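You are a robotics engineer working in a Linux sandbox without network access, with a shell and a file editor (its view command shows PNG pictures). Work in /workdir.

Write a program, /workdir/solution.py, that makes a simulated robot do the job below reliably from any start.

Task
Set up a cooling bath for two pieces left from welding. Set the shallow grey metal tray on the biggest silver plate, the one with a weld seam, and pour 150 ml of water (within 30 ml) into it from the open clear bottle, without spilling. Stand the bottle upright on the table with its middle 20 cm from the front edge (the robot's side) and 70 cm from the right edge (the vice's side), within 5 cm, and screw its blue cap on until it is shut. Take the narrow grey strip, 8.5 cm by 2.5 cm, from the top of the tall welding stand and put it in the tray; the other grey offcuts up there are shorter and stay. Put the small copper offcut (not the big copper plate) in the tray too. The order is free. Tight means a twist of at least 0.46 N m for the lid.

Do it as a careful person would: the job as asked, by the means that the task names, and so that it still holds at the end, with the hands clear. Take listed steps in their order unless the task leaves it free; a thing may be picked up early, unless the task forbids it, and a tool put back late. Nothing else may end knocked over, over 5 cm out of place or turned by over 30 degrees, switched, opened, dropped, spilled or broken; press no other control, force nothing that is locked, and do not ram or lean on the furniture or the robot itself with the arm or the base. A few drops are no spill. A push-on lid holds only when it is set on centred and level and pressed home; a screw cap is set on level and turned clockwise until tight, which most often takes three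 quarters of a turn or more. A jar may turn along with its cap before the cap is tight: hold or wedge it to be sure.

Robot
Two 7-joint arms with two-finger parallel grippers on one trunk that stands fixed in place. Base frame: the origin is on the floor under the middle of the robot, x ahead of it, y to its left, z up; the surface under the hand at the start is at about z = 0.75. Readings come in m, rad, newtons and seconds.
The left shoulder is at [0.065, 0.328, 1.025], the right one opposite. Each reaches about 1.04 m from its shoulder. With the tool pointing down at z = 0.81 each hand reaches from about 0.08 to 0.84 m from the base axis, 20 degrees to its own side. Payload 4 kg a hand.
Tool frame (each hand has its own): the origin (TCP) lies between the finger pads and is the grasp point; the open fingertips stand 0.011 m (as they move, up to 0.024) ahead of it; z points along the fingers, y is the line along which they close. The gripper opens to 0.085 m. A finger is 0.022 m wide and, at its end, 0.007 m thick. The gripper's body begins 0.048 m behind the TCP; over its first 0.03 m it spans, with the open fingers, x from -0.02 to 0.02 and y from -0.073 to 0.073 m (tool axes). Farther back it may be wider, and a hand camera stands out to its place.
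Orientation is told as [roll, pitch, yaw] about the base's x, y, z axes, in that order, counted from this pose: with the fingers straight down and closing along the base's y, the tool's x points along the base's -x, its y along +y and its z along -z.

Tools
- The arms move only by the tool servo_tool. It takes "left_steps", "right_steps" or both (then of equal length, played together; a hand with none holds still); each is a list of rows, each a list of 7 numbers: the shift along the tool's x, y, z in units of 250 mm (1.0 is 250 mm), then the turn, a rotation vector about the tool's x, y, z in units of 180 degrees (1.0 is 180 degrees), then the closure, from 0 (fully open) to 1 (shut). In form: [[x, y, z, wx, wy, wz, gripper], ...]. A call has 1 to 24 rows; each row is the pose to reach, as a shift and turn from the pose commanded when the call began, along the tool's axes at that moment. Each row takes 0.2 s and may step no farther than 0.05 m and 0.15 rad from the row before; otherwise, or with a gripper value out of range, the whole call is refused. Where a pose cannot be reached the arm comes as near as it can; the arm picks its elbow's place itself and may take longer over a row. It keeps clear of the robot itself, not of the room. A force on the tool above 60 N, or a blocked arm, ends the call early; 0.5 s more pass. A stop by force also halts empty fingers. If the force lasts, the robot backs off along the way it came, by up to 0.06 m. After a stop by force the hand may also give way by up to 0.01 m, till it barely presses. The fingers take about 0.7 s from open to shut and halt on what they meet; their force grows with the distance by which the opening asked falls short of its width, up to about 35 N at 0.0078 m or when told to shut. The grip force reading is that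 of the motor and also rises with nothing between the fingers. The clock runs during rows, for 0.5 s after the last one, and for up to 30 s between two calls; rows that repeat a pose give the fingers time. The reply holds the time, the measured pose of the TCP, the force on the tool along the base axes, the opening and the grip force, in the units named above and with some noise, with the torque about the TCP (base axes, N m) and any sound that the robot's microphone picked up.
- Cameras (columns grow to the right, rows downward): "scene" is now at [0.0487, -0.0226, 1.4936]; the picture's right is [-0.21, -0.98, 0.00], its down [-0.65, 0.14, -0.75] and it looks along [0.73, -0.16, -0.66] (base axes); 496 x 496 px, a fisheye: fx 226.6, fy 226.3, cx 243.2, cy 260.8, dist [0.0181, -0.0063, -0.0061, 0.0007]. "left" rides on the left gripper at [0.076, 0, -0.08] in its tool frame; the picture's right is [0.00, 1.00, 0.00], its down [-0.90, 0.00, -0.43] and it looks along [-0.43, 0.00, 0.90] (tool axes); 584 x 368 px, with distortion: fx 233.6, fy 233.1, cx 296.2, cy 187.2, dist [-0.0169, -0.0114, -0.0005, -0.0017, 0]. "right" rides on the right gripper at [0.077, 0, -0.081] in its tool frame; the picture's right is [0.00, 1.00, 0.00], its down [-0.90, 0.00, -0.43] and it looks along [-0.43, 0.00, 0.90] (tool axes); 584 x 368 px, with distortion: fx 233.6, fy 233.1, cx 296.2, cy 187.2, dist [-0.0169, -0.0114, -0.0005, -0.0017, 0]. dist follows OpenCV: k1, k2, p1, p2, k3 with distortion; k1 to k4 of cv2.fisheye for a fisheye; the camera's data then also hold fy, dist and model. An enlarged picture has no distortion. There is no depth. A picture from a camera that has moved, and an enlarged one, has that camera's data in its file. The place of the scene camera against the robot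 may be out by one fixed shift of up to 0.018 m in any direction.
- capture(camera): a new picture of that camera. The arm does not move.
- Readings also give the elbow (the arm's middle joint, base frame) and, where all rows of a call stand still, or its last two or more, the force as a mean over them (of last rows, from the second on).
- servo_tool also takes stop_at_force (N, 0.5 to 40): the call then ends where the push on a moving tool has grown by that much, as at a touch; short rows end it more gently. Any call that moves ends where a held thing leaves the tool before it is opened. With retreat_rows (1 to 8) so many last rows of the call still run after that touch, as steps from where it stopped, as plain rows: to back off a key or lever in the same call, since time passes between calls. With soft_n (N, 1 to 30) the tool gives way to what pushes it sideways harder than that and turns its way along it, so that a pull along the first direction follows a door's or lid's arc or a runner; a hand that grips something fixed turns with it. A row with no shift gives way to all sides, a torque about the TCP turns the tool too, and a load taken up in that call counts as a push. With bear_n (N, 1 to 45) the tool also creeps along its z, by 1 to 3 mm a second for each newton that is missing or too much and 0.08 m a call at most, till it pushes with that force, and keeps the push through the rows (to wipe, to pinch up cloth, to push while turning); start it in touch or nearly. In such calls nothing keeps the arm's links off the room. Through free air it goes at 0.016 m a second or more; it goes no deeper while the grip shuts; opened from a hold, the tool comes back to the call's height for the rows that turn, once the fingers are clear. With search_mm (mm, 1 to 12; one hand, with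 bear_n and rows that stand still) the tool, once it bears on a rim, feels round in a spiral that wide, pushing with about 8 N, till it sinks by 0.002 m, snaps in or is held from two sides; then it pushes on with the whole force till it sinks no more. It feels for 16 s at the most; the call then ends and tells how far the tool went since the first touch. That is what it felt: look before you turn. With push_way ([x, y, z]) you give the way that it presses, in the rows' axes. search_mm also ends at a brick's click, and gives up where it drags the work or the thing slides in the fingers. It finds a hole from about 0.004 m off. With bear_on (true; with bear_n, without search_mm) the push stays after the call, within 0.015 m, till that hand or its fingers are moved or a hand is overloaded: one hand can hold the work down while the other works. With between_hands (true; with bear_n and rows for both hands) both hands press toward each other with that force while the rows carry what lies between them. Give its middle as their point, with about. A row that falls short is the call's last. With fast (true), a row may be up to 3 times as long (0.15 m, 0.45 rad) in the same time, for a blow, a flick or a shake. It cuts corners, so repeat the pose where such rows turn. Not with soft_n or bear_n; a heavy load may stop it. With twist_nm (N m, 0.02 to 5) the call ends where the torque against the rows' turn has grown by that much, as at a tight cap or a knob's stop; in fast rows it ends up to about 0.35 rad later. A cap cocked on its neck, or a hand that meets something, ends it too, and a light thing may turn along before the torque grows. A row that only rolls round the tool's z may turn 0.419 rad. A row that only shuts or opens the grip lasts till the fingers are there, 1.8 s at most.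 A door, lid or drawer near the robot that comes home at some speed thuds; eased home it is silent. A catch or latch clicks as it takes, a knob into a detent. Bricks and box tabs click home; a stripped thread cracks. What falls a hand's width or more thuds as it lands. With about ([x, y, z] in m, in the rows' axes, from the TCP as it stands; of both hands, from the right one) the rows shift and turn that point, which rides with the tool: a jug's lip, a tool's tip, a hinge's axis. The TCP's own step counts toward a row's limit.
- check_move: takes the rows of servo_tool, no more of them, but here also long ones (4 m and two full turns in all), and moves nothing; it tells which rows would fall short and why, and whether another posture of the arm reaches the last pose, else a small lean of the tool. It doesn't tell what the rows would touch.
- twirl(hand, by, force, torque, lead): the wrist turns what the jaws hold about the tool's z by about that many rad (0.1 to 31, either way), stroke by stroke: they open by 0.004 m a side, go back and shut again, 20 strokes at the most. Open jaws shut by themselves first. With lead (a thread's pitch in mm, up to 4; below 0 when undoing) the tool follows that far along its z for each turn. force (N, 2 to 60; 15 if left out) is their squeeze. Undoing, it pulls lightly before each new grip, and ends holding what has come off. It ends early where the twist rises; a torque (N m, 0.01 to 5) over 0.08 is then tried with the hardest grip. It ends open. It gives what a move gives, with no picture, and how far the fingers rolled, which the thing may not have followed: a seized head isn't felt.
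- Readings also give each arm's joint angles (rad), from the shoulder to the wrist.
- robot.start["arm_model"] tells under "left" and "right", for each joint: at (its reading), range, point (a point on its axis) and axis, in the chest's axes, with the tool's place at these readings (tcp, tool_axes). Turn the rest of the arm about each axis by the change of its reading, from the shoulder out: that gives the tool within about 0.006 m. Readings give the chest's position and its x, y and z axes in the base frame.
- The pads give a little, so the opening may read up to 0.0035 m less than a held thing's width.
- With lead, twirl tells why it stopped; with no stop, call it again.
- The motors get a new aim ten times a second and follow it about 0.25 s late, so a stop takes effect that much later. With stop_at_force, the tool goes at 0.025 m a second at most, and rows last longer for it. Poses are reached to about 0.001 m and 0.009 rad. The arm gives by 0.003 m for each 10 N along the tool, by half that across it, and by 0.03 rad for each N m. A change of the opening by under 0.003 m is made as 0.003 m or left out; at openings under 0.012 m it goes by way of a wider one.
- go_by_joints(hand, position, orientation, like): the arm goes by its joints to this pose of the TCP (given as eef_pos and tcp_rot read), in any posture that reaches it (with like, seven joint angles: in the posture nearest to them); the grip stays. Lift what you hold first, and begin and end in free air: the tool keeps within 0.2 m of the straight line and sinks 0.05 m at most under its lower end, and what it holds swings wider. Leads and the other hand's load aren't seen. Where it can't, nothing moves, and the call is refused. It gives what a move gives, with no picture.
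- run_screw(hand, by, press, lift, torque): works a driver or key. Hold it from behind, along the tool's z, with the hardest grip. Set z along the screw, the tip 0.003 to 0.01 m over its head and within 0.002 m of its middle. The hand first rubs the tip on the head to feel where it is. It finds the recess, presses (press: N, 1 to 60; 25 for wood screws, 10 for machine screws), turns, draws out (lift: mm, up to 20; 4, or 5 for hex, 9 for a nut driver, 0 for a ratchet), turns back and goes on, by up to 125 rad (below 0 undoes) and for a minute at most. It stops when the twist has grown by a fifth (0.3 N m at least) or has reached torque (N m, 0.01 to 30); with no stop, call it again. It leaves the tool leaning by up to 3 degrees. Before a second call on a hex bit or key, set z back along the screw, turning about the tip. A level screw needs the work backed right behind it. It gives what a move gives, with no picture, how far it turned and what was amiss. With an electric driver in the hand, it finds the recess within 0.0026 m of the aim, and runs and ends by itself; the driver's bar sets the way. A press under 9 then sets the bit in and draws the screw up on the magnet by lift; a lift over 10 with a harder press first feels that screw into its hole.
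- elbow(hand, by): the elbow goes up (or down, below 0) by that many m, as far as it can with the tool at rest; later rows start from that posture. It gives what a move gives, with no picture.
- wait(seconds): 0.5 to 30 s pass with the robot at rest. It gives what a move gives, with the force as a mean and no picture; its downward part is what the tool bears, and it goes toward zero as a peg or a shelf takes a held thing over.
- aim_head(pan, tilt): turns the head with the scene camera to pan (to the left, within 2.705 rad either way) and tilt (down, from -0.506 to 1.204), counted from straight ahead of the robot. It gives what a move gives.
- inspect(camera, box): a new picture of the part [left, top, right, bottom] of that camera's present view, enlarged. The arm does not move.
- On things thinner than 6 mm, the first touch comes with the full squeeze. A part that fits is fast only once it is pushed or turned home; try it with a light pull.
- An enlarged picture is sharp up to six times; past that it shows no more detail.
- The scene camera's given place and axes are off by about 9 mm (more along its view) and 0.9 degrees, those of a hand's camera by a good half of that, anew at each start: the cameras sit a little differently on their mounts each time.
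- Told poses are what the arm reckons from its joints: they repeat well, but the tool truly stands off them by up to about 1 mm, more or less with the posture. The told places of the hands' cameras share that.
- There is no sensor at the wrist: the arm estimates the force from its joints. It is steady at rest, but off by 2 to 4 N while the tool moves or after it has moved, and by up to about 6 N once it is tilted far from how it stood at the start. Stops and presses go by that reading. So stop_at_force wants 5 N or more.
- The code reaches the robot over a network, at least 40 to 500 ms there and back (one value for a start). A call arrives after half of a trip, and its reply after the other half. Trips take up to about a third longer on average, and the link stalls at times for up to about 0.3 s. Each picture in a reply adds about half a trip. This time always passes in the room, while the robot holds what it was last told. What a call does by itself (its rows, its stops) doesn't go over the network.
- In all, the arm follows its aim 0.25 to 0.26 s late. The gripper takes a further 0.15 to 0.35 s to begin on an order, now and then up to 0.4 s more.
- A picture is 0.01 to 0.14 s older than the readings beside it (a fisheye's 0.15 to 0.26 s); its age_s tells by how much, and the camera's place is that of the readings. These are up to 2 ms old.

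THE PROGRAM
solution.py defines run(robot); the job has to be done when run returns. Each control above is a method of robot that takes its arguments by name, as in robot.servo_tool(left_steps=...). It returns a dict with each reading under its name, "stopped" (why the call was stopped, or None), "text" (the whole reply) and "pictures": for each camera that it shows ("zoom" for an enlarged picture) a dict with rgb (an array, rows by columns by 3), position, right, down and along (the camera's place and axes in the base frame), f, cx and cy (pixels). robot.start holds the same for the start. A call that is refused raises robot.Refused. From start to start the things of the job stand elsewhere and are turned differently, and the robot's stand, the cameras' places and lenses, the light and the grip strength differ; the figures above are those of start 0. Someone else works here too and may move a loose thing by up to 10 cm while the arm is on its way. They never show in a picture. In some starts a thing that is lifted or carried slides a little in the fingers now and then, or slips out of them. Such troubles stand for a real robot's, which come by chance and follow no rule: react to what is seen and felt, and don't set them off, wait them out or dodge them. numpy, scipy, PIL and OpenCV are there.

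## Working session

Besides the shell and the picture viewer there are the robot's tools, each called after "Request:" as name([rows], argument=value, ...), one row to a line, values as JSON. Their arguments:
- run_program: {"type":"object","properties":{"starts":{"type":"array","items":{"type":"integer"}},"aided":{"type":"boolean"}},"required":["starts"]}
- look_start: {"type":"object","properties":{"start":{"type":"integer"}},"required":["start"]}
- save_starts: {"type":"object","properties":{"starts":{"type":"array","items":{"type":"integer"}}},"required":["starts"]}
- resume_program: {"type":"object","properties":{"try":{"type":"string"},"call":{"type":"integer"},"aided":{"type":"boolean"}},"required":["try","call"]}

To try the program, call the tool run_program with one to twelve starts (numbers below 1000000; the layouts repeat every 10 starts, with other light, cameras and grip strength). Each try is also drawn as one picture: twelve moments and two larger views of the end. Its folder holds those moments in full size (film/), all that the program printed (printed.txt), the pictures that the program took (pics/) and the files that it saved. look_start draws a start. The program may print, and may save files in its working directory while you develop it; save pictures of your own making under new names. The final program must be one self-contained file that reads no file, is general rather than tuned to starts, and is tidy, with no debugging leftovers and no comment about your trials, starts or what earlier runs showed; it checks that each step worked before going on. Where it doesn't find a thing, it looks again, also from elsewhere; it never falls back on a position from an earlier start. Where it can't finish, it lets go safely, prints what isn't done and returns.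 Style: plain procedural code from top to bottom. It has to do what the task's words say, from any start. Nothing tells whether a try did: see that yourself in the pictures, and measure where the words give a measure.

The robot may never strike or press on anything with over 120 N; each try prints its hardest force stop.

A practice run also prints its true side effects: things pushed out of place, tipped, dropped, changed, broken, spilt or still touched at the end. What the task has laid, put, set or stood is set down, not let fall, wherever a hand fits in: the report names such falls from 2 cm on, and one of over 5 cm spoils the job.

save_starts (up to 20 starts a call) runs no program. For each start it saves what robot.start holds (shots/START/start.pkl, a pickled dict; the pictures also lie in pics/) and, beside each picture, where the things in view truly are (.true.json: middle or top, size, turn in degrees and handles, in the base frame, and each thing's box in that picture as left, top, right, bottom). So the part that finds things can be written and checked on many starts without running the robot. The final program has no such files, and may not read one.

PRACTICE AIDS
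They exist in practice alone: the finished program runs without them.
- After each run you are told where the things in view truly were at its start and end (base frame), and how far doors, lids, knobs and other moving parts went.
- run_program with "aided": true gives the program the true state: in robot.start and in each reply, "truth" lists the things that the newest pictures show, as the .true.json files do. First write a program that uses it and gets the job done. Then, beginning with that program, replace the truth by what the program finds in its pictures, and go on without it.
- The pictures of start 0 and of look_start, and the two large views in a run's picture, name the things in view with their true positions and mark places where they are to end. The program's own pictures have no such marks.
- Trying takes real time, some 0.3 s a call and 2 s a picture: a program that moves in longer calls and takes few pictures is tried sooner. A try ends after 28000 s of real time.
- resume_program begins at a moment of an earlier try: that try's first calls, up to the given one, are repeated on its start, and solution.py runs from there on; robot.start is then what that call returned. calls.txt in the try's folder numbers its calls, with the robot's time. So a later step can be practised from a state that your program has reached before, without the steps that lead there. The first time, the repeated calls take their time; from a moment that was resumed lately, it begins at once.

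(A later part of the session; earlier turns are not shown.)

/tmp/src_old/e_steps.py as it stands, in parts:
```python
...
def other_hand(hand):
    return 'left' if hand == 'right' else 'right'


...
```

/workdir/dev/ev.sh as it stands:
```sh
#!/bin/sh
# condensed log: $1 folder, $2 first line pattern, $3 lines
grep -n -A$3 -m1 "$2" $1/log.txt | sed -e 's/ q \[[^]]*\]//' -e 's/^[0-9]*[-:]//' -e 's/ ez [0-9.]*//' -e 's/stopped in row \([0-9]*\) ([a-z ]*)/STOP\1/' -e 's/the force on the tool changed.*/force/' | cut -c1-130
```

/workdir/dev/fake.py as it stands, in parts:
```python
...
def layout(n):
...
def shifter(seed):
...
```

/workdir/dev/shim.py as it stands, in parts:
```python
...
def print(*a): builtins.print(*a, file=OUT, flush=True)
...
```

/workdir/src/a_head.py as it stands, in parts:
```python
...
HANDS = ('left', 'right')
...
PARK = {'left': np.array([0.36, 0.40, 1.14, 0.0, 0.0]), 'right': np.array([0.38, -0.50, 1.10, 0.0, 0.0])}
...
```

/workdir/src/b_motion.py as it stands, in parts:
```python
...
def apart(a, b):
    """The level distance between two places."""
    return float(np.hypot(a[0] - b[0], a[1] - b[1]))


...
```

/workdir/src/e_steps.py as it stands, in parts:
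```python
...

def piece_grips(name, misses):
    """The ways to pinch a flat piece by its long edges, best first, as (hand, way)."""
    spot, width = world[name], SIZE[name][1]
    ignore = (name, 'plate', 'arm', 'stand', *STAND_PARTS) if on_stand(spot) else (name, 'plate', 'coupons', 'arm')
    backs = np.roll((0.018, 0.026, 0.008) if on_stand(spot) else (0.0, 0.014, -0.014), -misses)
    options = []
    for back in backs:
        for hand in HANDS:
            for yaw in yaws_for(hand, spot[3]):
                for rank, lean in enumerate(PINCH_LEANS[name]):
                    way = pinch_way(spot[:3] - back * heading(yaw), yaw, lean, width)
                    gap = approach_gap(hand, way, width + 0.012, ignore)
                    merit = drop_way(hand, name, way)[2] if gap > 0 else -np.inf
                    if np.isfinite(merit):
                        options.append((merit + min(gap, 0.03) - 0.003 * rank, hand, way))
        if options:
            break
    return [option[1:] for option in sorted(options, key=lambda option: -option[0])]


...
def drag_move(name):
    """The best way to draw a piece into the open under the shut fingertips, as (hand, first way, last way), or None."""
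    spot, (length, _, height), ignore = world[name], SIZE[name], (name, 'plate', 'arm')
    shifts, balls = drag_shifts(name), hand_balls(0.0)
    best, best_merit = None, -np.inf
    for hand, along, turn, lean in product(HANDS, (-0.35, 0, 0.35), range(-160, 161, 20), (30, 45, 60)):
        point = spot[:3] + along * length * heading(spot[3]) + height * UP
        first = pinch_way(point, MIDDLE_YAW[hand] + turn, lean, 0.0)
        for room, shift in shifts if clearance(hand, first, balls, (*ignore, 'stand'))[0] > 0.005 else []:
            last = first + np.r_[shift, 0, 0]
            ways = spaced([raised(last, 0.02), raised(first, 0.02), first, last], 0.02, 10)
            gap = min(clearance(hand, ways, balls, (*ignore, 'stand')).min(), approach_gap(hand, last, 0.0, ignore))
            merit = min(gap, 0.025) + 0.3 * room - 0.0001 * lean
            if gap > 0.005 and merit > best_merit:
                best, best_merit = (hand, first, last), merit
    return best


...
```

```bash
cd /workdir && sh dev/ev.sh runs/028_start76 ">> fetch_piece" 112
```

```text
>> fetch_piece ['strip']
>> search ['strip']
>> search_stand []
27 86.7 servo l 7 [0.5064, 0.4079, 1.2856] [-0.  41.8] w 0.0851 Fz -0.4  
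29 88.1 servo l 3 [0.5157, 0.3002, 1.2846] [19.9 38.2] w 0.0851 Fz 0.4  
   find#5 strip [('l', 13), ('l', 14)] [0.6227, 0.3457, 1.16, 0.0] err mm [ 0.7 -1.3 -0. ] yaw 0.0 cpu 0.7
   find#6 bottle [('s', 15)] [0.4534, -0.0235, 0.75, 0.0] err mm [ 1.4 -0.5  0. ] yaw 0.0 cpu 0.0
   find#7 tray [('s', 16)] [0.426, 0.2826, 0.75, 17.25] err mm [ 1.  -0.4  0. ] yaw 0.2 cpu 0.3
33 91.4 servo l 1 [0.5158, 0.2999, 1.2844] [19.7 38.1] w 0.0344 Fz 1.3  
34 93.1 servo l 4 [0.5831, 0.3455, 1.2624] [-0.1 30.1] w 0.0344 Fz -1.6  
   find#8 strip [('l', 17), ('l', 18)] [0.6217, 0.3457, 1.16, 0.0] err mm [-0.3 -1.3 -0. ] yaw 0.0 cpu 0.7
37 95.2 servo l 2 [0.5997, 0.3462, 1.2208] [ 0.1 30. ] w 0.0344 Fz 0.2  
38 97.0 servo l 6 [0.6011, 0.3454, 1.1921] [ 0.  30.1] w 0.0344 Fz 1.4  
>> touch_down ['left']
39 99.4 servo l 11 [0.6009, 0.3454, 1.1858] [ 0.  30.2] w 0.0344 Fz -1.0 STOP9: force
<< touch_down -0.0009
40 100.3 servo l 1 [0.601, 0.3455, 1.1858] [ 0.  30.2] w 0.0344 Fz -1.2  
41 101.7 servo l 1 [0.6009, 0.3453, 1.1867] [-0. 30.] w 0.0259 Fz 0.1  
>> lay_in_tray ['left', 'strip']
   truth 103.9 strip [0.623, 0.345, 1.21] -89.0 0
42 103.9 servo l 8 [0.6014, 0.3446, 1.2357] [ 0.  29.9] w 0.0259 Fz -1.5  
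   find#9 bottle [('s', 19)] [0.4534, -0.0235, 0.75, 0.0] err mm [ 1.4 -0.5  0. ] yaw 0.0 cpu 0.0
   truth 105.7 strip [0.594, 0.28, 1.211] -89.0 0
44 105.7 servo l 4 [0.5724, 0.2791, 1.2363] [ 0.1 30. ] w 0.0259 Fz -0.1  
   truth 107.1 strip [0.348, 0.393, 0.753] 103.0 7
45 107.1 servo l 4 [0.5623, 0.2516, 1.1499] [ 0. 30.] w 0.0324 Fz 0.9  ['heard: thud']
   truth 108.5 strip [0.348, 0.393, 0.751] 103.0 0
46 108.5 servo l 1 [0.5622, 0.2517, 1.1499] [ 0.  29.9] w 0.0 Fz 0.6  
<< lay_in_tray False
>> find_dropped ['left', 'strip']
47 109.9 servo l 1 [0.5622, 0.2517, 1.1499] [ 0.  29.9] w 0.038 Fz 0.6  
>> search ['strip']
48 112.6 servo l 8 [0.3592, 0.4001, 1.1402] [0.1 0. ] w 0.038 Fz -0.2  
>> search_table ['strip']
51 116.0 servo r 8 [0.45, -0.2212, 1.0596] [ 9.8 20. ] w 0.0851 Fz -0.8  
   find#10 strip [('s', 20), ('s', 21), ('r', 22), ('r', 23)] None  cpu 1.5
54 121.0 servo r 8 [0.3804, -0.4991, 1.1004] [0.2 0. ] w 0.0851 Fz -0.3  
   find#11 strip [('s', 20), ('s', 21), ('r', 22)] [0.3487, 0.3906, 0.75, 13.0] err mm [ 0.7 -2.4  0. ] yaw 0.0 cpu 7.0
   find#12 bottle [('s', 24)] [0.4534, -0.0235, 0.75, 0.0] err mm [ 1.4 -0.5  0. ] yaw 0.0 cpu 0.0
   find#13 tray [('s', 25)] [0.426, 0.2826, 0.75, 17.25] err mm [ 1.  -0.4  0. ] yaw 0.2 cpu 0.3
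>> make_room ['strip', 0]
>> drag_out ['strip']
57 131.9 servo l 1 [0.3595, 0.3995, 1.1402] [-0.  0.] w 0.0 Fz -1.5  
58 137.9 servo l 24 [0.2567, 0.339, 0.8537] [125.3  30.4] w 0.0 Fz -1.5  
59 139.2 servo l 3 [0.2472, 0.3538, 0.7988] [124.7  30. ] w 0.0 Fz -1.5  
60 143.0 servo l 16 [0.3215, 0.3812, 0.7991] [125.3  29.9] w 0.0 Fz 0.3  
>> touch_down ['left']
61 146.3 servo l 18 [0.3214, 0.3813, 0.7782] [125.2  29.9] w 0.0 Fz 2.5 STOP13: force
<< touch_down -0.0008
   truth 149.7 strip [0.274, 0.366, 0.751] 103.0 0
62 149.7 servo l 14 [0.2474, 0.3549, 0.7776] [124.7  29.7] w 0.0 Fz 11.1  
63 152.2 servo l 9 [0.2571, 0.3377, 0.8513] [125.3  29.9] w 0.0 Fz 0.6  
>> search ['strip']
64 158.2 servo l 24 [0.3596, 0.3985, 1.1408] [-0.3 -0.2] w 0.0 Fz 0.9  
>> unfold ['left']
65 160.0 servo l 6 [0.3298, 0.3303, 1.2799] [-0.1  0.1] w 0.0 Fz -0.7  
66 164.0 go_by l 0 [0.3296, 0.3297, 1.2796] [-0.2  0.1] w 0.0 Fz -0.2  
67 165.6 servo l 4 [0.3603, 0.3998, 1.14] [ 0.2 -0.3] w 0.0 Fz -1.5  
>> search_table ['strip']
70 167.8 servo l 6 [0.2335, 0.393, 1.0592] [-35.2   0.2] w 0.0 Fz 1.7  
   find#14 strip [('s', 26), ('s', 27), ('l', 28), ('l', 29)] [0.2739, 0.3655, 0.75, 13.0] err mm [-0.1 -0.5  0. ] yaw 1.0 cpu 1.4
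73 171.3 servo l 6 [0.3604, 0.4003, 1.1402] [0.5 0.1] w 0.0 Fz 0.3  
   find#15 bottle [('s', 30)] [0.4534, -0.0235, 0.75, 0.0] err mm [ 1.4 -0.5  0. ] yaw 0.0 cpu 0.1
   find#16 tray [('s', 31)] [0.426, 0.2826, 0.75, 17.25] err mm [ 1.  -0.4  0. ] yaw 0.2 cpu 0.4
76 173.7 servo r 1 [0.3808, -0.499, 1.1004] [0.2 0. ] w 0.0383 Fz 0.9  
!! TROUBLE Traceback (most recent call last):
  File "solution.py", line 1839, in work_through
    step(*arguments)
    ~~~~^^^^^^^^^^^^
  File "solution.py", line 1955, in fetch_piece
    _fetch(name); builtins.print('fetched', np.round(LOG['truth']['strip']['centre'], 3), state['now']['clock'])
    ~~~~~~^^^^^^
  File "solution.py", line 1898, in g
    r = f(*a, **k)
  File "solution.py", line 1235, in fetch_piece
    travel(hand, viewpoint(way), ignore=(name, 'plate'))
    ~~~~~~^^^^^^^^^^^^^^^^^^^^^^^^^^^^^^^^^^^^^^^^^^^^^^
  File "solution.py", line 342, in travel
    raise RuntimeError('the %s hand has no free way' % hand)
RuntimeError: the right hand has no free way

>> fetch_piece ['copper']
   find#17 bottle [('s', 32)] [0.4534, -0.0235, 0.75, 0.0] err mm [ 1.4 -0.5  0. ] yaw 0.0 cpu 0.1
   find#18 tray [('s', 33)] [0.426, 0.2826, 0.75, 17.25] err mm [ 1.  -0.4  0. ] yaw 0.2 cpu 0.3
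79 179.2 servo l 1 [0.3599, 0.4004, 1.1399] [0.3 0.2] w 0.038 Fz 0.8  
80 183.4 servo l 18 [0.2637, -0.088, 0.8494] [-89.   -0.1] w 0.038 Fz 0.7  
   find#19 copper [('l', 34), ('l', 35)] [0.2637, -0.1088, 0.75, 92.0] err mm [ 0.7 -0.8  0. ] yaw 0.0 cpu 1.0
83 186.0 servo l 2 [0.2638, -0.1086, 0.8097] [-88.1  -0.2] w 0.038 Fz -0.3  
84 188.0 servo l 7 [0.2638, -0.1092, 0.78] [-88.1   0.3] w 0.038 Fz -0.4  
>> touch_down ['left']
85 189.8 servo l 11 [0.2635, -0.1096, 0.7727] [-88.1   0.3] w 0.038 Fz 0.4 STOP6: force
<< touch_down -0.0017
86 190.6 servo l 1 [0.2635, -0.1096, 0.7728] [-88.1   0.3] w 0.038 Fz -0.1  
87 192.0 servo l 1 [0.2637, -0.1095, 0.7739] [-88.1   0.3] w 0.0259 Fz 1.1  
>> lay_in_tray ['left', 'copper']
   truth 193.8 copper [0.264, -0.108, 0.79] -178.0 0
88 193.8 servo l 6 [0.2638, -0.1091, 0.8124] [-88.1   0.2] w 0.0259 Fz -2.2  
   truth 199.6 copper [0.441, 0.278, 0.756] -153.0 0
90 199.6 servo l 24 [0.4409, 0.2805, 0.816] [-73.4   0.3] w 0.0 Fz 0.4 STOP24: the held thing left the tool; the commanded  
<< lay_in_tray False
>> find_dropped ['left', 'copper']
91 201.0 servo l 1 [0.4407, 0.2806, 0.8158] [-73.4   0.3] w 0.038 Fz 0.1  
>> search ['copper']
92 205.2 servo l 17 [0.3605, 0.4008, 1.1408] [0.3 0.2] w 0.038 Fz 0.3  
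>> search_table ['copper']
95 207.6 servo l 6 [0.3993, 0.3086, 1.0592] [-35.4  -0.6] w 0.038 Fz -1.5  
   find#20 copper [('s', 37), ('s', 38), ('l', 39), ('l', 40)] [0.4418, 0.2776, 0.753, 117.0] err mm [ 0.8 -0.4 -1. ] yaw 0.0 cpu 
98 211.4 servo l 6 [0.3593, 0.4002, 1.1391] [-0.1  0.5] w 0.038 Fz -1.2  
>> move_tray []
   find#21 bottle [('s', 41)] [0.4534, -0.0235, 0.75, 0.0] err mm [ 1.4 -0.5  0. ] yaw 0.0 cpu 0.0
   find#22 plate [('s', 42)] [0.6516, -0.1357, 0.75, 82.5] err mm [0.6 0.3 0. ] yaw -0.5 cpu 0.4
101 214.4 servo r 1 [0.3807, -0.499, 1.1004] [0.2 0. ] w 0.0256 Fz 0.2  
102 220.8 servo r 24 [0.3577, 0.2404, 0.8978] [ 1.072e+02 -1.000e-01] w 0.0256 Fz 1.2  
```

View /workdir/runs/028_start76/film.png

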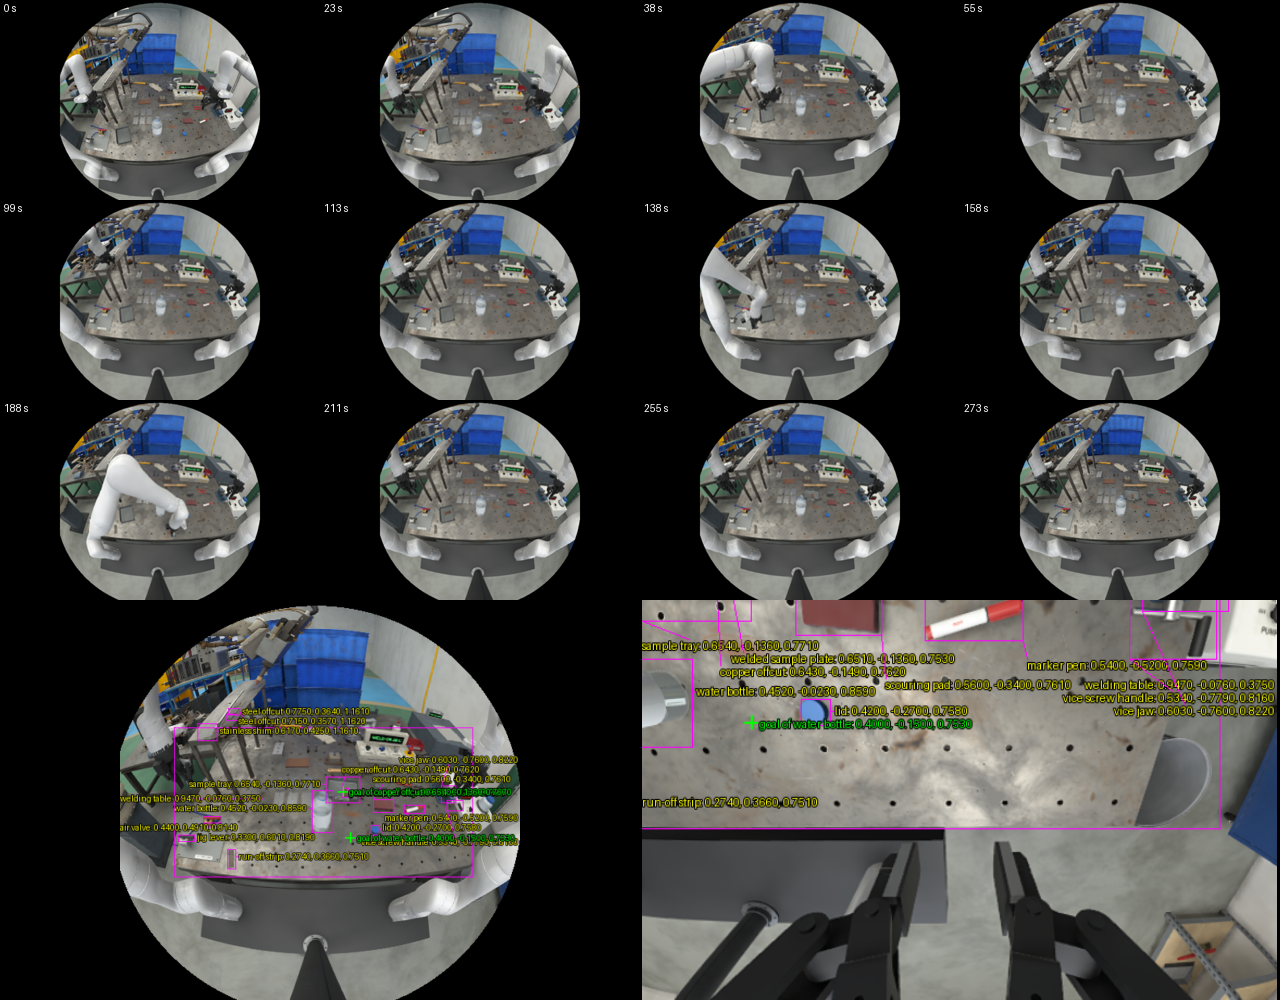

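```bash
cd /workdir && for d in runs/0*; do n=$(grep -c "held thing left" $d/calls.txt 2>/dev/null); m=$(grep -c "find_dropped" $d/log.txt 2>/dev/null); echo "$d $n ${m:--}"; done | awk '$2>0 || ($3!="-" && $3>0)' | tr '\n' ';'; echo; ls runs | wc -l; head -c 1500 runs/026_start2112/calls.txt
```

```text
runs/020_start12 0 1;runs/020_start13 0 1;runs/020_start19 0 2;runs/021_start13 0 1;runs/024_start50 0 2;runs/024_start51 0 1;runs/024_start52 0 1;runs/024_start53 0 2;runs/024_start54 0 1;runs/024_start55 0 1;runs/024_start56 0 1;runs/024_start57 0 1;runs/024_start58 0 2;runs/024_start59 0 1;runs/027_start60 0 1;runs/027_start61 0 1;runs/027_start62 0 1;runs/027_start64 0 1;runs/028_start70 0 3;runs/028_start71 0 3;runs/028_start72 0 1;runs/028_start73 0 3;runs/028_start74 0 1;runs/028_start75 0 3;runs/028_start76 0 2;runs/028_start77 0 3;
107
1 2.2 s servo_tool
2 11.8 s go_by_joints
3 13.5 s servo_tool
4 15.4 s servo_tool
5 23.5 s go_by_joints
6 26.0 s servo_tool
7 27.4 s aim_head
8 27.6 s capture
9 28.0 s capture
10 28.4 s capture
11 28.8 s inspect
12 29.1 s inspect
13 31.2 s servo_tool
14 31.4 s capture
15 34.9 s servo_tool
16 35.1 s capture
17 40.5 s servo_tool
18 40.8 s capture
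19 43.8 s servo_tool
20 46.9 s servo_tool
21 47.1 s capture
22 50.7 s servo_tool
23 50.9 s capture
24 55.5 s servo_tool
25 55.8 s capture
26 59.8 s servo_tool
27 91.8 s servo_tool
28 92.1 s inspect
29 94.0 s servo_tool
30 94.3 s inspect
31 95.5 s inspect
32 95.9 s inspect
33 97.9 s servo_tool
34 99.5 s servo_tool
35 99.8 s capture
36 100.1 s inspect
37 102.3 s servo_tool
38 104.5 s servo_tool
39 106.6 s servo_tool
40 107.6 s servo_tool
41 109.1 s servo_tool
42 111.4 s servo_tool
43 111.7 s inspect
44 115.6 s servo_tool
45 117.1 s servo_tool
46 119.3 s servo_tool
47 119.6 s inspect
48 119.9 s inspect
49 122.9 s servo_tool
50 123.1 s capture
51 123.5 s inspect
52 128.3 s servo_tool
53 128.6 s inspect
54 129.0 s inspect
55 131.2 s servo_tool
56 137.8 s servo_tool
57 138.7 s servo_tool
58 139.0 s capture
59 139.3 s inspect
60 141.7 s servo_tool
61 143.7 s servo_tool
62 145.9 s servo_tool
63 147.0 s servo_tool
64 148.3 s servo_tool
65 150.2 s servo_tool
66 150.5 s inspect
67 154.5 s servo_tool
68 155.9 s servo_tool
69 157.8 s servo_tool
70 164.4 s servo_tool
71 165.3 s servo_tool
72 165.5 s inspect
73 165.9 s inspect
74 168.1 s servo_tool
75
```

```bash
cd /workdir && for s in 70 71 72 73 74 75 76 77; do echo "== $s $(head -1 runs/028_start$s/printed.txt)"; grep "truth.*strip" runs/028_start$s/log.txt | sed -n 1,6p | cut -c1-70; done; cat dev/fallen.py; cat dev/vend.py | head -30
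```

```text
== 70 drop at row 4 of 23 [0.33 1.12 0.49]
   truth 106.1 strip [0.623, 0.296, 1.21] -89.0 1
   truth 107.8 strip [0.592, 0.263, 1.21] -89.0 0
   truth 109.2 strip [0.159, -0.115, 0.784] -130.0 89
   truth 110.7 strip [0.077, -0.116, 0.741] -96.0 0
    _fetch(name); builtins.print('fetched', np.round(LOG['truth']['str
    _fetch(name); builtins.print('fetched', np.round(LOG['truth']['str
== 71 drop at row 5 of 23 [0.29 1.11 0.49]
   truth 102.1 strip [0.672, 0.295, 1.161] -89.0 0
   truth 104.2 strip [0.672, 0.295, 1.211] -89.0 0
   truth 106.0 strip [0.614, 0.247, 1.21] -89.0 0
   truth 107.3 strip [0.177, -0.152, 0.759] -59.0 92
   truth 108.7 strip [0.588, 0.057, 0.008] 156.0 14
   truth 110.1 strip [0.59, 0.055, 0.001] 158.0 0
== 72 drop at row 6 of 27 [0.31 1.06 0.49]
   truth 112.6 strip [0.622, 0.347, 1.21] -89.0 1
   truth 115.0 strip [0.567, 0.262, 1.21] -89.0 1
   truth 116.6 strip [0.451, 0.202, 0.782] -159.0 145
   truth 118.2 strip [0.462, 0.185, 0.751] -62.0 180
   truth 147.7 strip [0.462, 0.184, 0.789] -63.0 180
   truth 150.9 strip [0.372, 0.296, 0.792] -90.0 180
== 73 drop at row 5 of 27 [0.31 1.1  0.49]
   truth 109.2 strip [0.622, 0.247, 1.21] -90.0 1
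   truth 111.3 strip [0.57, 0.198, 1.211] -90.0 0
   truth 112.8 strip [0.21, -0.058, 0.568] -149.0 77
   truth 114.1 strip [0.238, -0.098, 0.211] 99.0 0
    _fetch(name); builtins.print('fetched', np.round(LOG['truth']['str
    _fetch(name); builtins.print('fetched', np.round(LOG['truth']['str
== 74 drop at row 3 of 23 [0.35 1.14 0.49]
   truth 113.8 strip [0.622, 0.296, 1.21] -90.0 0
   truth 115.7 strip [0.607, 0.279, 1.211] -90.0 0
   truth 117.2 strip [0.499, 0.222, 0.756] -86.0 11
   truth 118.6 strip [0.499, 0.221, 0.751] -78.0 0
   truth 148.1 strip [0.5, 0.221, 0.789] -78.0 1
   truth 152.8 strip [0.254, 0.147, 0.793] -38.0 0
== 75 drop at row 4 of 23 [0.32 1.13 0.49]
   truth 102.8 strip [0.622, 0.245, 1.161] -89.0 0
   truth 105.1 strip [0.622, 0.245, 1.21] -89.0 0
   truth 107.0 strip [0.588, 0.218, 1.212] -89.0 0
   truth 108.4 strip [0.531, 0.465, 0.76] 16.0 16
   truth 109.8 strip [0.531, 0.466, 0.751] 20.0 0
    _fetch(name); builtins.print('fetched', np.round(LOG['truth']['str
== 76 drop at row 5 of 21 [0.36 1.1  0.46]
   truth 103.9 strip [0.623, 0.345, 1.21] -89.0 0
   truth 105.7 strip [0.594, 0.28, 1.211] -89.0 0
   truth 107.1 strip [0.348, 0.393, 0.753] 103.0 7
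   truth 108.5 strip [0.348, 0.393, 0.751] 103.0 0
   truth 149.7 strip [0.274, 0.366, 0.751] 103.0 0
    _fetch(name); builtins.print('fetched', np.round(LOG['truth']['str
== 77 drop at row 6 of 24 [0.28 1.08 0.49]
   truth 108.5 strip [0.672, 0.297, 1.21] -89.0 1
   truth 110.8 strip [0.598, 0.227, 1.21] -89.0 1
   truth 112.3 strip [0.281, 0.114, 0.782] 87.0 114
   truth 113.8 strip [0.107, 0.172, 0.001] -54.0 0
    _fetch(name); builtins.print('fetched', np.round(LOG['truth']['str
    _fetch(name); builtins.print('fetched', np.round(LOG['truth']['str
"""The strip lies somewhere on the table: python dev/fallen.py first last"""
import sys; sys.path.insert(0,'/workdir/dev')
from fake import *
def job(seed):
    n=seed%10; r=np.random.default_rng(seed); g=program(); T0=layout(n); g['world'].update(T0)
    while True:
        x,y=r.normal([.32,1.11],[.085,.085]); p=np.r_[T0['table'][:3]+[x,y,0],r.uniform(0,180)]
        if x>.04 and not (x<.34 and y>1.25) and not g['lies_over'](p,'tray',-.03) and g['apart'](p,T0['bottle'])>.075 and g['apart'](p,T0['copper'])>.06: break
    def move(T): T['strip']=p
    ok,text=trial(n,move)
    return ok,'%d x%.2f y%.2f yaw%d %s'%(seed,x,y,p[3],text[text.rfind(' ['):][:110]+str(text.count('let_go')))
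if __name__=='__main__':
    from multiprocessing import Pool
    seeds=range(int(sys.argv[1]),int(sys.argv[2])) if len(sys.argv)>2 else eval(sys.argv[1]); bad=0
    with Pool(2) as p:
        for ok,text in p.imap(job,seeds):
            bad+=not ok
            if not ok: print(text,flush=True)
    print('bad',bad,'of',len(seeds))
"""Montage of the end state of unaided runs: python dev/vend.py 'pattern'"""
import sys, json, glob, re; sys.path.insert(0,'/workdir/dev')
from vt import *
ims=[]; labs=[]
for d in sorted(glob.glob('/workdir/runs/'+sys.argv[1])):
    p=sorted(glob.glob(d+'/pics/*_zoom.png'))[-1]
    ims.append(np.array(Image.open(p).convert('RGB'))); labs.append(d.split('/')[-1]+' '+p.split('/')[-1])
show(ims,4,0.8,labs)
```

```bash
cd /workdir && for d in 020_start12 020_start13 020_start19 021_start13 024_start50 024_start53 024_start58; do echo "== $d"; grep -B5 "find_dropped" runs/$d/log.txt | grep -v "^<<\|^--" | sed -e 's/ q \[[^]]*\]//' -e 's/ ez [0-9.]*//' | cut -c1-150; done; grep -l "left the tool" runs/*/log.txt
```

```text
== 020_start12
67 140.8 servo l 6 [0.3186, -0.0749, 0.8145] [56.  30.1] w 0.026 Fz -1.7  
   find#15 bottle [('s', 28)] [0.3447, 0.0322, 0.75, 0.0] err mm [ 0.7 -0.8  0. ] yaw 0.0 cpu 0.0
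   truth 144.3 copper [0.421, -0.117, 0.752] -21.0 0
69 144.3 servo l 24 [0.4453, -0.0932, 0.8186] [70.5 29.9] w 0.0 Fz -0.5 stopped in row 12 (left hand): the held thing left the tool; the commanded  
>> find_dropped ['left', 'copper']
== 020_start13
41 105.4 servo l 1 [0.6039, 0.2466, 1.1876] [ 0.2 20.1] w 0.025 Fz 3.2  
>> lay_in_tray ['left', 'strip']
   truth 106.2 strip [0.624, 0.231, 1.161] -78.0 0
42 106.2 servo l 8 [0.6041, 0.2462, 1.1919] [ 0.2 20. ] w 0.0 Fz 0.8 stopped in row 2 (left hand): the held thing left the tool; the commanded p 
>> find_dropped ['left', 'strip']
== 020_start19
41 108.3 servo l 1 [0.655, 0.2958, 1.1858] [-1.2 19.9] w 0.026 Fz 1.8  
>> lay_in_tray ['left', 'strip']
   truth 110.0 strip [0.67, 0.297, 1.161] -90.0 0
42 110.0 servo l 8 [0.6544, 0.2966, 1.2176] [-1.2 19.9] w 0.0 Fz 1.0 stopped in row 5 (left hand): the held thing left the tool; the commanded p 
>> find_dropped ['left', 'strip']
   truth 183.1 copper [0.308, -0.142, 0.791] -90.0 0
85 183.1 servo l 6 [0.3071, -0.1422, 0.8123] [-1.798e+02 -1.000e-01] w 0.026 Fz -0.8  
   truth 187.6 copper [0.344, 0.12, 0.769] -52.0 26
87 187.6 servo l 20 [0.3439, 0.1349, 0.8146] [-144.4    0.2] w 0.0 Fz 0.1 stopped in row 18 (left hand): the held thing left the tool; the commanded  
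>> find_dropped ['left', 'copper']
== 021_start13
42 108.9 servo l 8 [0.6047, 0.2472, 1.2364] [ 0.3 20. ] w 0.0261 Fz 0.3  
   find#9 bottle [('s', 19)] [0.4069, -0.1525, 0.75, 0.0] err mm [-1.1  0.5  0. ] yaw 0.0 cpu 0.0
   truth 111.2 strip [0.421, 0.159, 0.757] 75.0 7
44 111.2 servo l 24 [0.5308, 0.2488, 1.236] [ 0.3 20.1] w 0.0 Fz 0.2 stopped in row 6 (left hand): the held thing left the tool; the commanded p ['hea
>> find_dropped ['left', 'strip']
== 024_start50
44 108.0 servo l 24 [0.4784, 0.1842, 0.9629] [17.9 30.1] w 0.026 Fz 0.3  
   truth 109.4 strip [0.491, 0.143, 0.751] 142.0 180
45 109.4 servo l 4 [0.4804, 0.1848, 0.8855] [23.2 30. ] w 0.032 Fz 1.2  ['heard: thud']
46 111.0 servo l 1 [0.4801, 0.1855, 0.8866] [23.2 30. ] w 0.0 Fz 0.4  
>> find_dropped ['left', 'strip']
66 144.8 servo l 6 [0.4888, 0.1411, 0.8149] [50.9 30. ] w 0.026 Fz -2.0  
   find#15 bottle [('s', 28)] [0.355, -0.186, 0.75, 0.0] err mm [-1.  2.  0.] yaw 0.0 cpu 0.1
   truth 146.4 strip [0.48, 0.135, 0.751] 146.0 180
68 146.4 servo l 12 [0.4547, 0.1126, 0.8176] [44.7 30.1] w 0.0 Fz 0.2 stopped in row 5 (left hand): the held thing left the tool; the commanded p 
>> find_dropped ['left', 'strip']
== 024_start53
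44 105.2 servo l 23 [0.5008, 0.1329, 0.9642] [68.5 30.2] w 0.0261 Fz -0.8  
   truth 106.6 strip [0.467, 0.123, 0.751] -128.0 0
45 106.6 servo l 4 [0.4994, 0.1321, 0.8857] [88.3 30.1] w 0.0325 Fz 1.4  ['heard: thud']
46 108.0 servo l 1 [0.4994, 0.1323, 0.8859] [88.5 30.2] w 0.0 Fz 1.0  
>> find_dropped ['left', 'strip']
   truth 145.4 strip [0.305, 0.22, 0.755] -165.0 0
73 145.4 servo r 15 [0.3106, 0.2212, 0.7938] [105.3  30.1] w 0.0 Fz 2.3 stopped in row 1 (right hand): the held thing left the tool; the commanded  
74 148.1 servo r 15 [0.3109, 0.2215, 0.7824] [105.3  30.3] w 0.0 Fz 3.8 stopped in row 11 (right hand): the force on the tool changed by as much as 
>> find_dropped ['right', 'strip']
== 024_start58
   truth 119.8 strip [0.353, -0.009, 0.771] -92.0 101
45 119.8 servo l 4 [0.4797, 0.2278, 1.0622] [15.3 29.6] w 0.0323 Fz 1.8  ['heard: thud']
   truth 121.3 strip [0.349, -0.046, 0.751] -72.0 180
46 121.3 servo l 1 [0.4795, 0.2281, 1.0623] [15.3 29.5] w 0.0 Fz 1.5  
>> find_dropped ['left', 'strip']
66 161.3 servo l 1 [0.3561, -0.0433, 0.7755] [-161.7   39.7] w 0.0259 Fz 0.4  
>> lay_in_tray ['left', 'strip']
   truth 163.4 strip [0.353, -0.045, 0.751] -59.0 180
67 163.4 servo l 6 [0.3563, -0.0435, 0.8141] [-162.   40.] w 0.0 Fz 2.0 stopped in row 6 (left hand): the held thing left the tool; the commanded p 
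>> find_dropped ['left', 'strip']
runs/010_start10/log.txt
runs/010_start12/log.txt
runs/010_start14/log.txt
runs/010_start19/log.txt
runs/020_start12/log.txt
runs/020_start13/log.txt
runs/020_start19/log.txt
runs/021_start13/log.txt
runs/024_start50/log.txt
runs/024_start53/log.txt
runs/024_start58/log.txt
runs/027_start61/log.txt
runs/028_start76/log.txt
```

```bash
cd /workdir && cat dev/fake.py; diff <(cat /tmp/src_v1/*.py) <(cat src/*.py) | wc -l
```

```text
"""Kinematic stand-in for the robot: tests planning and control flow with true places."""
import sys, json, pickle, time, traceback, numpy as np
sys.path.insert(0, '/workdir/dev')
from scipy.spatial.transform import Rotation as Rot
from lg import program
NAMES = {'sample tray': 'tray', 'welded sample plate': 'plate', 'water bottle': 'bottle', 'run-off strip': 'strip', 'copper offcut': 'copper', 'lid': 'cap', 'welding table': 'table'}
def layout(n):
    T = {}
    for c in ('scene', 'left', 'right'):
        for t in json.load(open('/workdir/shots/%d/pics/000_%s.true.json' % (n, c)))['things']:
            if t['name'] in NAMES:
                T[NAMES[t['name']]] = np.array([*t['centre'][:2], t['centre'][2] - t['size'][2] / 2, t['yaw'] + (90 if t['size'][1] > t['size'][0] else 0)], float)
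    T['table'] = np.array([T['table'][0] - 1.493 / 2, T['table'][1] - 1.547 / 2, .75, 0])
    T.setdefault('cap', T['table'] + [.22, .58, 0, 0]); T.setdefault('strip', T['table'] + [.422, 1.197, .41, 0])
    return T
class Fake:
    class Refused(Exception): pass
    def __init__(s, g, n, T, verbose):
        s.g, s.T, s.v = g, T, verbose; s.start = pickle.load(open('/workdir/shots/%d/start.pkl' % n, 'rb')); s.t = 0; s.n = 0
        s.P = {h: np.array(s.start[h + '_eef_pos']) for h in g['HANDS']}
        s.R = {h: Rot.from_euler('xyz', s.start[h + '_tcp_rot']).as_matrix() @ g['FINGERS_DOWN'] for h in g['HANDS']}
        s.w = {h: .085 for h in g['HANDS']}; s.held = {h: None for h in g['HANDS']}; s.notes = []; s.level = s.full = .079 + .003 * n; s.events = {}; s.rows = {}
    def reply(s, stopped=None):
        r = {'stopped': stopped, 'text': '', 'clock': s.t, 'pictures': {}}; s.n += 1
        for h in s.P:
            r[h + '_eef_pos'] = s.P[h].copy(); r[h + '_tcp_rot'] = Rot.from_matrix(s.R[h] @ s.g['FINGERS_DOWN']).as_euler('xyz'); r[h + '_grip_width'] = s.w[h]
            r[h + '_force'] = [0, 0, 0]; r[h + '_joint angles'] = [0] * 7
            a = s.R[h]; way = np.r_[s.P[h], np.degrees(np.arctan2(a[0, 1], -a[1, 1])), np.degrees(np.arctan2(a[2, 0], -a[2, 2]))]
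            r[h + '_elbow'] = s.g['arm_joints'](h, way[None])[0][0]
        return r
    def floor(s, p, skip=()):
        z = 1.16 if p[2] > 1.15 and p[0] > s.T['table'][0] + .35 and 1.17 < p[1] - s.T['table'][1] < 1.345 else .75
        for n, top in (('plate', .006), ('tray', .003)):
            if n in skip: continue
            o = p[:3] - s.T[n][:3]; L, W, _ = s.g['SIZE'][n]
            if abs(o @ s.g['heading'](s.T[n][3])) < L / 2 and abs(o @ s.g['heading'](s.T[n][3] + 90)) < W / 2: z = max(z, s.T[n][2] + top)
        return z
    def yaw(s, h): return np.degrees(np.arctan2(s.R[h][0, 1], -s.R[h][1, 1]))
    def ride(s, h):
        for n, (o, y) in (s.held[h] or {}).items():
            s.T[n] = np.r_[s.P[h] + s.R[h] @ o, s.yaw(h) + y]
    def servo_tool(s, left_steps=None, right_steps=None, stop_at_force=None, **k):
        for h, rows in (('left', left_steps), ('right', right_steps)):
            if rows is None: continue
            assert 1 <= len(rows) <= 24
            P0, R0 = s.P[h].copy(), s.R[h].copy(); s.t += .7
            for r in rows:
                P, R = P0 + R0 @ np.array(r[:3]) * .25, R0 @ Rot.from_rotvec(np.array(r[3:6]) * np.pi).as_matrix()
                assert np.linalg.norm(P - s.P[h]) <= .05 and Rot.from_matrix(R.T @ s.R[h]).magnitude() <= .15, 'row too long'
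                if 'push_way' in k:
                    for m in ('strip', 'copper'):
                        if s.g['apart'](s.P[h], s.T[m]) < .06: s.T[m] = s.T[m] + np.r_[(P - s.P[h])[:2], 0, 0]
                s.P[h], s.R[h] = P, R; s.t += .2; s.ride(h); s.grip(h, .085 * (1 - r[6]))
                if s.held[h]:
                    n = next(iter(s.held[h])); s.rows[n] = s.rows.get(n, 0) + 1
                    if n == 'bottle':
                        tilt = np.degrees(np.arccos(np.clip((R @ s.axis)[2], -1, 1))); kept = .058 + (90 - tilt) * .0054
                        if kept < s.level:
                            s.level = kept; lip = s.T['bottle'][:3] + R @ s.axis * .218
                            if s.g['apart'](lip, s.T['tray']) > .045: s.notes.append('spill')
                    if s.events.get(n) == s.rows[n]:
                        if n == 'bottle':
                            turn = Rot.from_rotvec([0, .07, 0]).as_matrix(); o, y = s.held[h][n]; s.held[h][n] = (turn @ (o - .021 * s.axis), y); s.axis = turn @ s.axis; s.ride(h)
                        else:
                            z = s.T[n][2]; fall = z - s.floor(s.T[n][:3] + [0, 0, .02], (n,))
                            if fall > .05 and n in ('strip', 'copper') and s.g['apart'](s.T[n], s.T['tray']) < .07: s.notes.append('high fall')
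                            for m in s.held[h]: s.T[m][2] -= fall
                            s.held[h] = None; s.w[h] = 0; return s.reply('the held thing left the tool')
                tip = P + R[:, 2] * s.g['tip_reach'](s.w[h]) - .011 * abs(R[2, 0]) * np.array([0, 0, 1])
                sink = s.floor(tip + [0, 0, .02], ('tray',) if 'tray' in (s.held[h] or {}) else ()) - tip[2]
                if s.held[h]:
                    n = next(iter(s.held[h]))
                    if abs(R[2, 1]) < .1:
                        f = s.floor(s.T[n][:3] + [0, 0, .02], (n,))
                        if n == 'cap' and s.g['apart'](s.T['cap'], s.T['bottle']) < .01: f = .75 + .209
                        sink = max(sink, f - s.T[n][2])
                if sink > 1e-4:
                    s.P[h] = s.P[h] + [0, 0, sink]; s.ride(h)
                    if not stop_at_force and sink > .001 and 'bear_n' not in k: s.notes.append('crash %s' % np.round(P, 3))
                    return s.reply('force')
        return s.reply()
    def grip(s, h, w):
        if s.held[h] and w > s.w[h] + .002:
            for n in s.held[h]:
                if n != 'cap' and abs(s.T[n][2] - s.floor(s.T[n][:3] + [0, 0, .01], (n, 'tray') if n in ('tray', 'bottle') else ())) > .008: s.notes.append('dropped ' + n)
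            s.held[h] = None
        if s.held[h]: return
        if w < s.w[h]:
            for n, width, near, dz in (('strip', .026, .035, .02), ('copper', .026, .02, .02), ('cap', .0373, .01, .025), ('tray', .003, .085, .034), ('bottle', .078, .01, .095), ('bottle', .078, .01, .123)):
                if w < width <= s.w[h] and s.g['apart'](s.P[h], s.T[n]) < near + .012 * (n in ('strip', 'copper')) and abs(s.P[h][2] - s.T[n][2] - dz) < .012:
                    names = [n] + [m for m in ('strip', 'copper') if n == 'tray' and s.g['apart'](s.T[m], s.T['tray']) < .06] + ['cap'] * bool(n == 'bottle' and s.T['cap'][2] > .9)
                    s.held[h] = {m: (s.R[h].T @ (s.T[m][:3] - s.P[h]), s.T[m][3] - s.yaw(h)) for m in names}; w = width
                    if n == 'bottle': s.axis = s.R[h][2].copy()
                    break
        s.w[h] = w
    def go_by_joints(s, hand, position, orientation, like=None):
        s.P[hand] = np.array(position); s.R[hand] = Rot.from_euler('xyz', orientation).as_matrix() @ s.g['FINGERS_DOWN']; s.t += 9; return s.reply()
    def capture(s, camera):
        return {'pictures': {camera: s.start['pictures'][camera]}}
    def inspect(s, camera, box):
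        p = dict(s.start['pictures'][camera]); p.pop('dist'); return {'pictures': {'zoom': p}}
    def twirl(s, **k):
        s.held['left']['cap'] = (s.R['left'].T @ (s.T['cap'][:3] - s.P['left']), 0); s.held['right'] = None; s.w['right'] = .055; s.t += 30; r = s.reply('the twist at the wrist rose to the torque asked for'); r['fingers rolled'] = 3.9; return r
    def wait(s, seconds): s.t += seconds; return s.reply()
    def aim_head(s, **k): return s.reply()
    def elbow(s, **k): return s.reply()
def trial(n, move=None, verbose=False, events={}, late=None):
    g = program(); T = layout(n)
    if move and not late: move(T)
    robot = Fake(g, n, T, verbose); said = []; robot.events = events
    def find(name, views, near=None):
        if near is not None and (np.abs(T[name][:2] - near[:2]).max() > .125 or abs(T[name][2] - near[2]) > .1): return None
        if near is None and T[name][2] > .9: return None
        return T[name].copy()
    g.update(calibrate=lambda v: (0, 0), table_corner=lambda *a: T['table'].copy(), find=find,
             fit_round=lambda n, v, near, *a: (T['bottle'][:3] + (robot.R['left'] @ robot.axis if a else g['UP']) * .2012, .6),
             water_line=lambda v, f, a, levels: .2 + .5 * np.exp(-((levels - robot.level) / .001) ** 2), print=lambda *a: said.append(' '.join(map(str, a))))
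    steps = []
    for name in ('drag_out', 'make_room', 'set_tray_down', 'lay_in_tray', 'search', 'stand_bottle', 'let_go_safely', 'look_closely'):
        def wrapper(*a, f=g[name], name=name, **k):
            if name == 'look_closely':
                if late and a[1] == late and not said.count(''): said.append(''); move(T)
                return f(*a, **k)
            steps.append(name[:8] + ''.join(' ' + x[0] for x in a if isinstance(x, str)))
            if name == 'let_go_safely':
                tb = traceback.extract_tb(sys.exc_info()[2]); steps.append(repr(sys.exc_info()[1]) + ' ' + '>'.join('%s:%d' % (f.name, f.lineno) for f in tb[1:] if f.name != 'wrapper'))
            return f(*a, **k)
        g[name] = wrapper
    t = time.time(); g['run'](robot)
    ap = g['apart']; goal = T['table'] + [.2, .7, 0, 0]; ml = (robot.full - robot.level) * 4657
    ok = ap(T['tray'], T['plate']) < .02 and ap(T['strip'], T['tray']) < .06 and ap(T['copper'], T['tray']) < .06 and ap(T['bottle'], goal) < .04 and ap(T['cap'], T['bottle']) < .005 and abs(ml - 150) < 20
    return ok and not robot.notes and not any(said), '%d calls %d s cpu %.0f ml %.0f off %.3f %s %s %s' % (robot.n, robot.t, time.time() - t, ml, ap(T['bottle'], goal), ','.join(steps)[:900], robot.notes[:3], [x for x in said if x])
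def shifter(seed):
    def move(T):
        r = np.random.default_rng(seed); g = program('/workdir/src/a_head.py', '/workdir/src/b_motion.py')
        name = ['tray', 'bottle', 'copper', 'cap', 'plate'][seed % 5]; rad = dict(tray=.1, bottle=.04, copper=.033, cap=.02, plate=.095)
        for _ in range(200):
            a = r.uniform(0, 360); p = T[name] + np.r_[g['heading'](a) * r.uniform(.05, .1), r.uniform(-20, 20)]; c = p - T['table']
            if all(g['apart'](p, T[m]) > rad[m] + rad[name] for m in rad if m != name) and c[0] > rad[name] and not (c[0] > .32 - rad[name] and c[1] < .545 + rad[name]) and c[0] < .57 - rad[name] and not (c[0] > .345 - rad[name] and c[1] > 1.165 - rad[name]) and c[1] < 1.28 - rad[name]:
                T[name] = p; break
    return move
KINDS = ['tray', 'bottle', 'copper', 'cap', 'plate']
def job(a):
    mode, n, seed = a
    if mode == 'plain': ok, text = trial(n)
    elif mode == 'shift': ok, text = trial(n, shifter(seed), late='cap' if seed % 5 == 3 else None); text = KINDS[seed % 5] + ' ' + text
    else:
        name = ['tray', 'bottle', 'copper', 'cap', 'strip'][seed % 5]; row = int(np.random.default_rng(seed).integers(4, dict(bottle=250, strip=70).get(name, 35)))
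        ok, text = trial(n, events={name: row}); text = '%s@%d %s' % (name, row, text)
    return a, ok, text
if __name__ == '__main__':
    from multiprocessing import Pool
    jobs = [('plain', n, None) for n in range(10)] if len(sys.argv) < 2 else [(sys.argv[1], s // 5 % 10, s) for s in (range(int(sys.argv[2]), int(sys.argv[3])) if len(sys.argv) == 4 else eval(sys.argv[2]))]
    bad = 0
    with Pool(2) as p:
        for a, ok, text in p.imap(job, jobs):
            bad += not ok
            if not ok or len(jobs) <= 10 or 'let_go' in text: print(a, ok, text, flush=True)
    print('bad', bad, 'of', len(jobs))
155
```

```bash
cd /workdir && python - <<'E'
import re
p='src/e_steps.py'; s=open(p).read()
s=s.replace('''def piece_grips(name, misses):
''','''def hands_for(spot):
    """The hands that can work at the spot while the other one is parked."""
    return [hand for hand in HANDS if apart(spot, PARK[other_hand(hand)]) > 0.15]


def piece_grips(name, misses):
''')
s=s.replace('''    for back in backs:
        for hand in HANDS:
''','''    for back in backs:
        for hand in hands_for(spot):
''')
s=s.replace("in product(HANDS, (-0.35, 0, 0.35)","in product(hands_for(spot), (-0.35, 0, 0.35)")
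open(p,'w').write(s)
p='dev/fallen.py'; s=open(p).read()
s=s.replace("r.normal([.32,1.11],[.085,.085])","r.normal([.30,1.08],[.12,.13])").replace("if x>.04 and","if .53>x>.03 and y<1.32 and")
open(p,'w').write(s)
E
export OMP_NUM_THREADS=1; time timeout 570 python dev/fallen.py 0 70
```

```text
6 x0.43 y1.31 yaw66  ['Not done: putting the strip in the tray (there is no room for the hand).']3
16 x0.42 y1.32 yaw3  ['Not done: putting the strip in the tray (there is no room for the hand).']3
21 x0.34 y1.28 yaw127  ['Not done: putting the strip in the tray (there is no room for the hand).']3
22 x0.41 y1.24 yaw9  ['Not done: putting the strip in the tray (there is no room for the hand).']3
49 x0.37 y1.26 yaw70  ['Not done: putting the strip in the tray (there is no room for the hand).']3
55 x0.40 y0.69 yaw39  ['Not done: putting the strip in the tray (there is no room for the hand).']3
bad 6 of 70
real	2m50.376s
user	5m36.019s
sys	0m0.779s
```

```bash
cd /workdir && export OMP_NUM_THREADS=1; time (python dev/fake.py | cut -c1-200; python dev/fake.py slip 0 50 | cut -c1-400; python dev/fake.py shift 0 50 | cut -c1-400)
```

```text
('plain', 0, None) True 135 calls 361 s cpu 3 ml 142 off 0.000 search s,lay_in_t l s,lay_in_t l c,set_tray r,stand_bo [] []
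('plain', 1, None) True 134 calls 365 s cpu 3 ml 141 off 0.000 search s,lay_in_t l s,lay_in_t l c,set_tray r,stand_bo [] []
('plain', 2, None) True 136 calls 371 s cpu 4 ml 142 off 0.000 search s,lay_in_t l s,lay_in_t l c,set_tray r,stand_bo [] []
('plain', 3, None) True 133 calls 360 s cpu 5 ml 141 off 0.000 search s,lay_in_t l s,lay_in_t r c,set_tray r,stand_bo [] []
('plain', 4, None) True 135 calls 365 s cpu 3 ml 142 off 0.000 search s,lay_in_t l s,lay_in_t r c,set_tray r,stand_bo [] []
('plain', 5, None) True 132 calls 361 s cpu 5 ml 141 off 0.000 search s,lay_in_t l s,lay_in_t l c,set_tray r,stand_bo [] []
('plain', 6, None) True 133 calls 363 s cpu 6 ml 142 off 0.000 search s,lay_in_t l s,lay_in_t l c,set_tray r,stand_bo [] []
('plain', 7, None) True 134 calls 365 s cpu 3 ml 141 off 0.000 search s,lay_in_t l s,lay_in_t l c,set_tray r,stand_bo [] []
('plain', 8, None) True 133 calls 362 s cpu 3 ml 142 off 0.000 search s,lay_in_t l s,lay_in_t r c,set_tray r,stand_bo [] []
('plain', 9, None) True 133 calls 366 s cpu 5 ml 141 off 0.000 search s,lay_in_t l s,lay_in_t l c,set_tray r,stand_bo [] []
bad 0 of 10
bad 0 of 50
('shift', 2, 14) False plate 103 calls 261 s cpu 3 ml 0 off 0.030 search s,lay_in_t l s,lay_in_t l c,set_tray l,make_roo,let_go_s,RuntimeError('there is no room for the hand') move_tray:402,make_roo,let_go_s,RuntimeError('there is no room for the hand') move_tray:402,make_roo,let_go_s,RuntimeError('there is no room for the hand') move_tray:402,make_roo,let_go_s,RuntimeError('there is no room for t
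bad 1 of 50
real	3m51.251s
user	7m27.399s
sys	0m1.292s
```

```bash
cd /workdir && export OMP_NUM_THREADS=1; cat > /tmp/t1.py <<'E'
import sys; sys.path.insert(0,'/workdir/dev')
from fake import *
T=layout(2); T0={k:v.copy() for k,v in T.items()}; shifter(14)(T)
for k in T: print(k, np.round(T0[k]-T0['table'],3), np.round(T[k]-T['table'],3))
for n in range(10):
    T=layout(n); print(n, {k:np.round(T[k]-T['table'],2)[[0,1,3]].tolist() for k in ('tray','plate','bottle','copper')})
E
python /tmp/t1.py
```

```text
tray [0.173 1.12  0.    2.   ] [0.173 1.12  0.    2.   ]
plate [ 0.364  0.67   0.    -3.   ] [0.302 0.668 0.    3.008]
bottle [0.144 0.882 0.    4.   ] [0.144 0.882 0.    4.   ]
table [0. 0. 0. 0.] [0. 0. 0. 0.]
strip [0.422 1.196 0.41  0.   ] [0.422 1.196 0.41  0.   ]
copper [ 0.119  0.778  0.    56.   ] [ 0.119  0.778  0.    56.   ]
cap [  0.22    0.579   0.    -90.   ] [  0.22    0.579   0.    -90.   ]
0 {'tray': [0.17, 0.91, -153.0], 'plate': [0.34, 0.66, -111.0], 'bottle': [0.16, 0.71, 102.0], 'copper': [0.03, 0.85, 69.0]}
1 {'tray': [0.08, 0.98, 64.0], 'plate': [0.44, 0.66, 89.0], 'bottle': [0.14, 0.69, -127.0], 'copper': [0.03, 0.83, 78.0]}
2 {'tray': [0.17, 1.12, 2.0], 'plate': [0.36, 0.67, -3.0], 'bottle': [0.14, 0.88, 4.0], 'copper': [0.12, 0.78, 56.0]}
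3 {'tray': [0.08, 1.16, -165.0], 'plate': [0.45, 0.72, 155.0], 'bottle': [0.21, 0.8, 16.0], 'copper': [0.23, 1.02, 149.0]}
4 {'tray': [0.07, 1.03, 52.0], 'plate': [0.47, 0.72, 100.0], 'bottle': [0.04, 0.83, 21.0], 'copper': [0.16, 0.58, 99.0]}
5 {'tray': [0.09, 1.03, 152.0], 'plate': [0.45, 0.76, 84.0], 'bottle': [0.26, 0.85, -99.0], 'copper': [0.03, 0.8, 114.0]}
6 {'tray': [0.22, 1.13, 17.0], 'plate': [0.45, 0.71, 83.0], 'bottle': [0.25, 0.83, 168.0], 'copper': [0.06, 0.74, -88.0]}
7 {'tray': [0.14, 1.15, -31.0], 'plate': [0.36, 0.76, 29.0], 'bottle': [0.19, 0.88, -8.0], 'copper': [0.03, 0.66, 36.0]}
8 {'tray': [0.12, 1.03, 126.0], 'plate': [0.33, 0.66, -89.0], 'bottle': [0.06, 0.78, -24.0], 'copper': [0.03, 0.68, -52.0]}
9 {'tray': [0.09, 1.07, 133.0], 'plate': [0.41, 0.69, -173.0], 'bottle': [0.2, 0.88, -56.0], 'copper': [0.06, 0.76, 0.0]}
```

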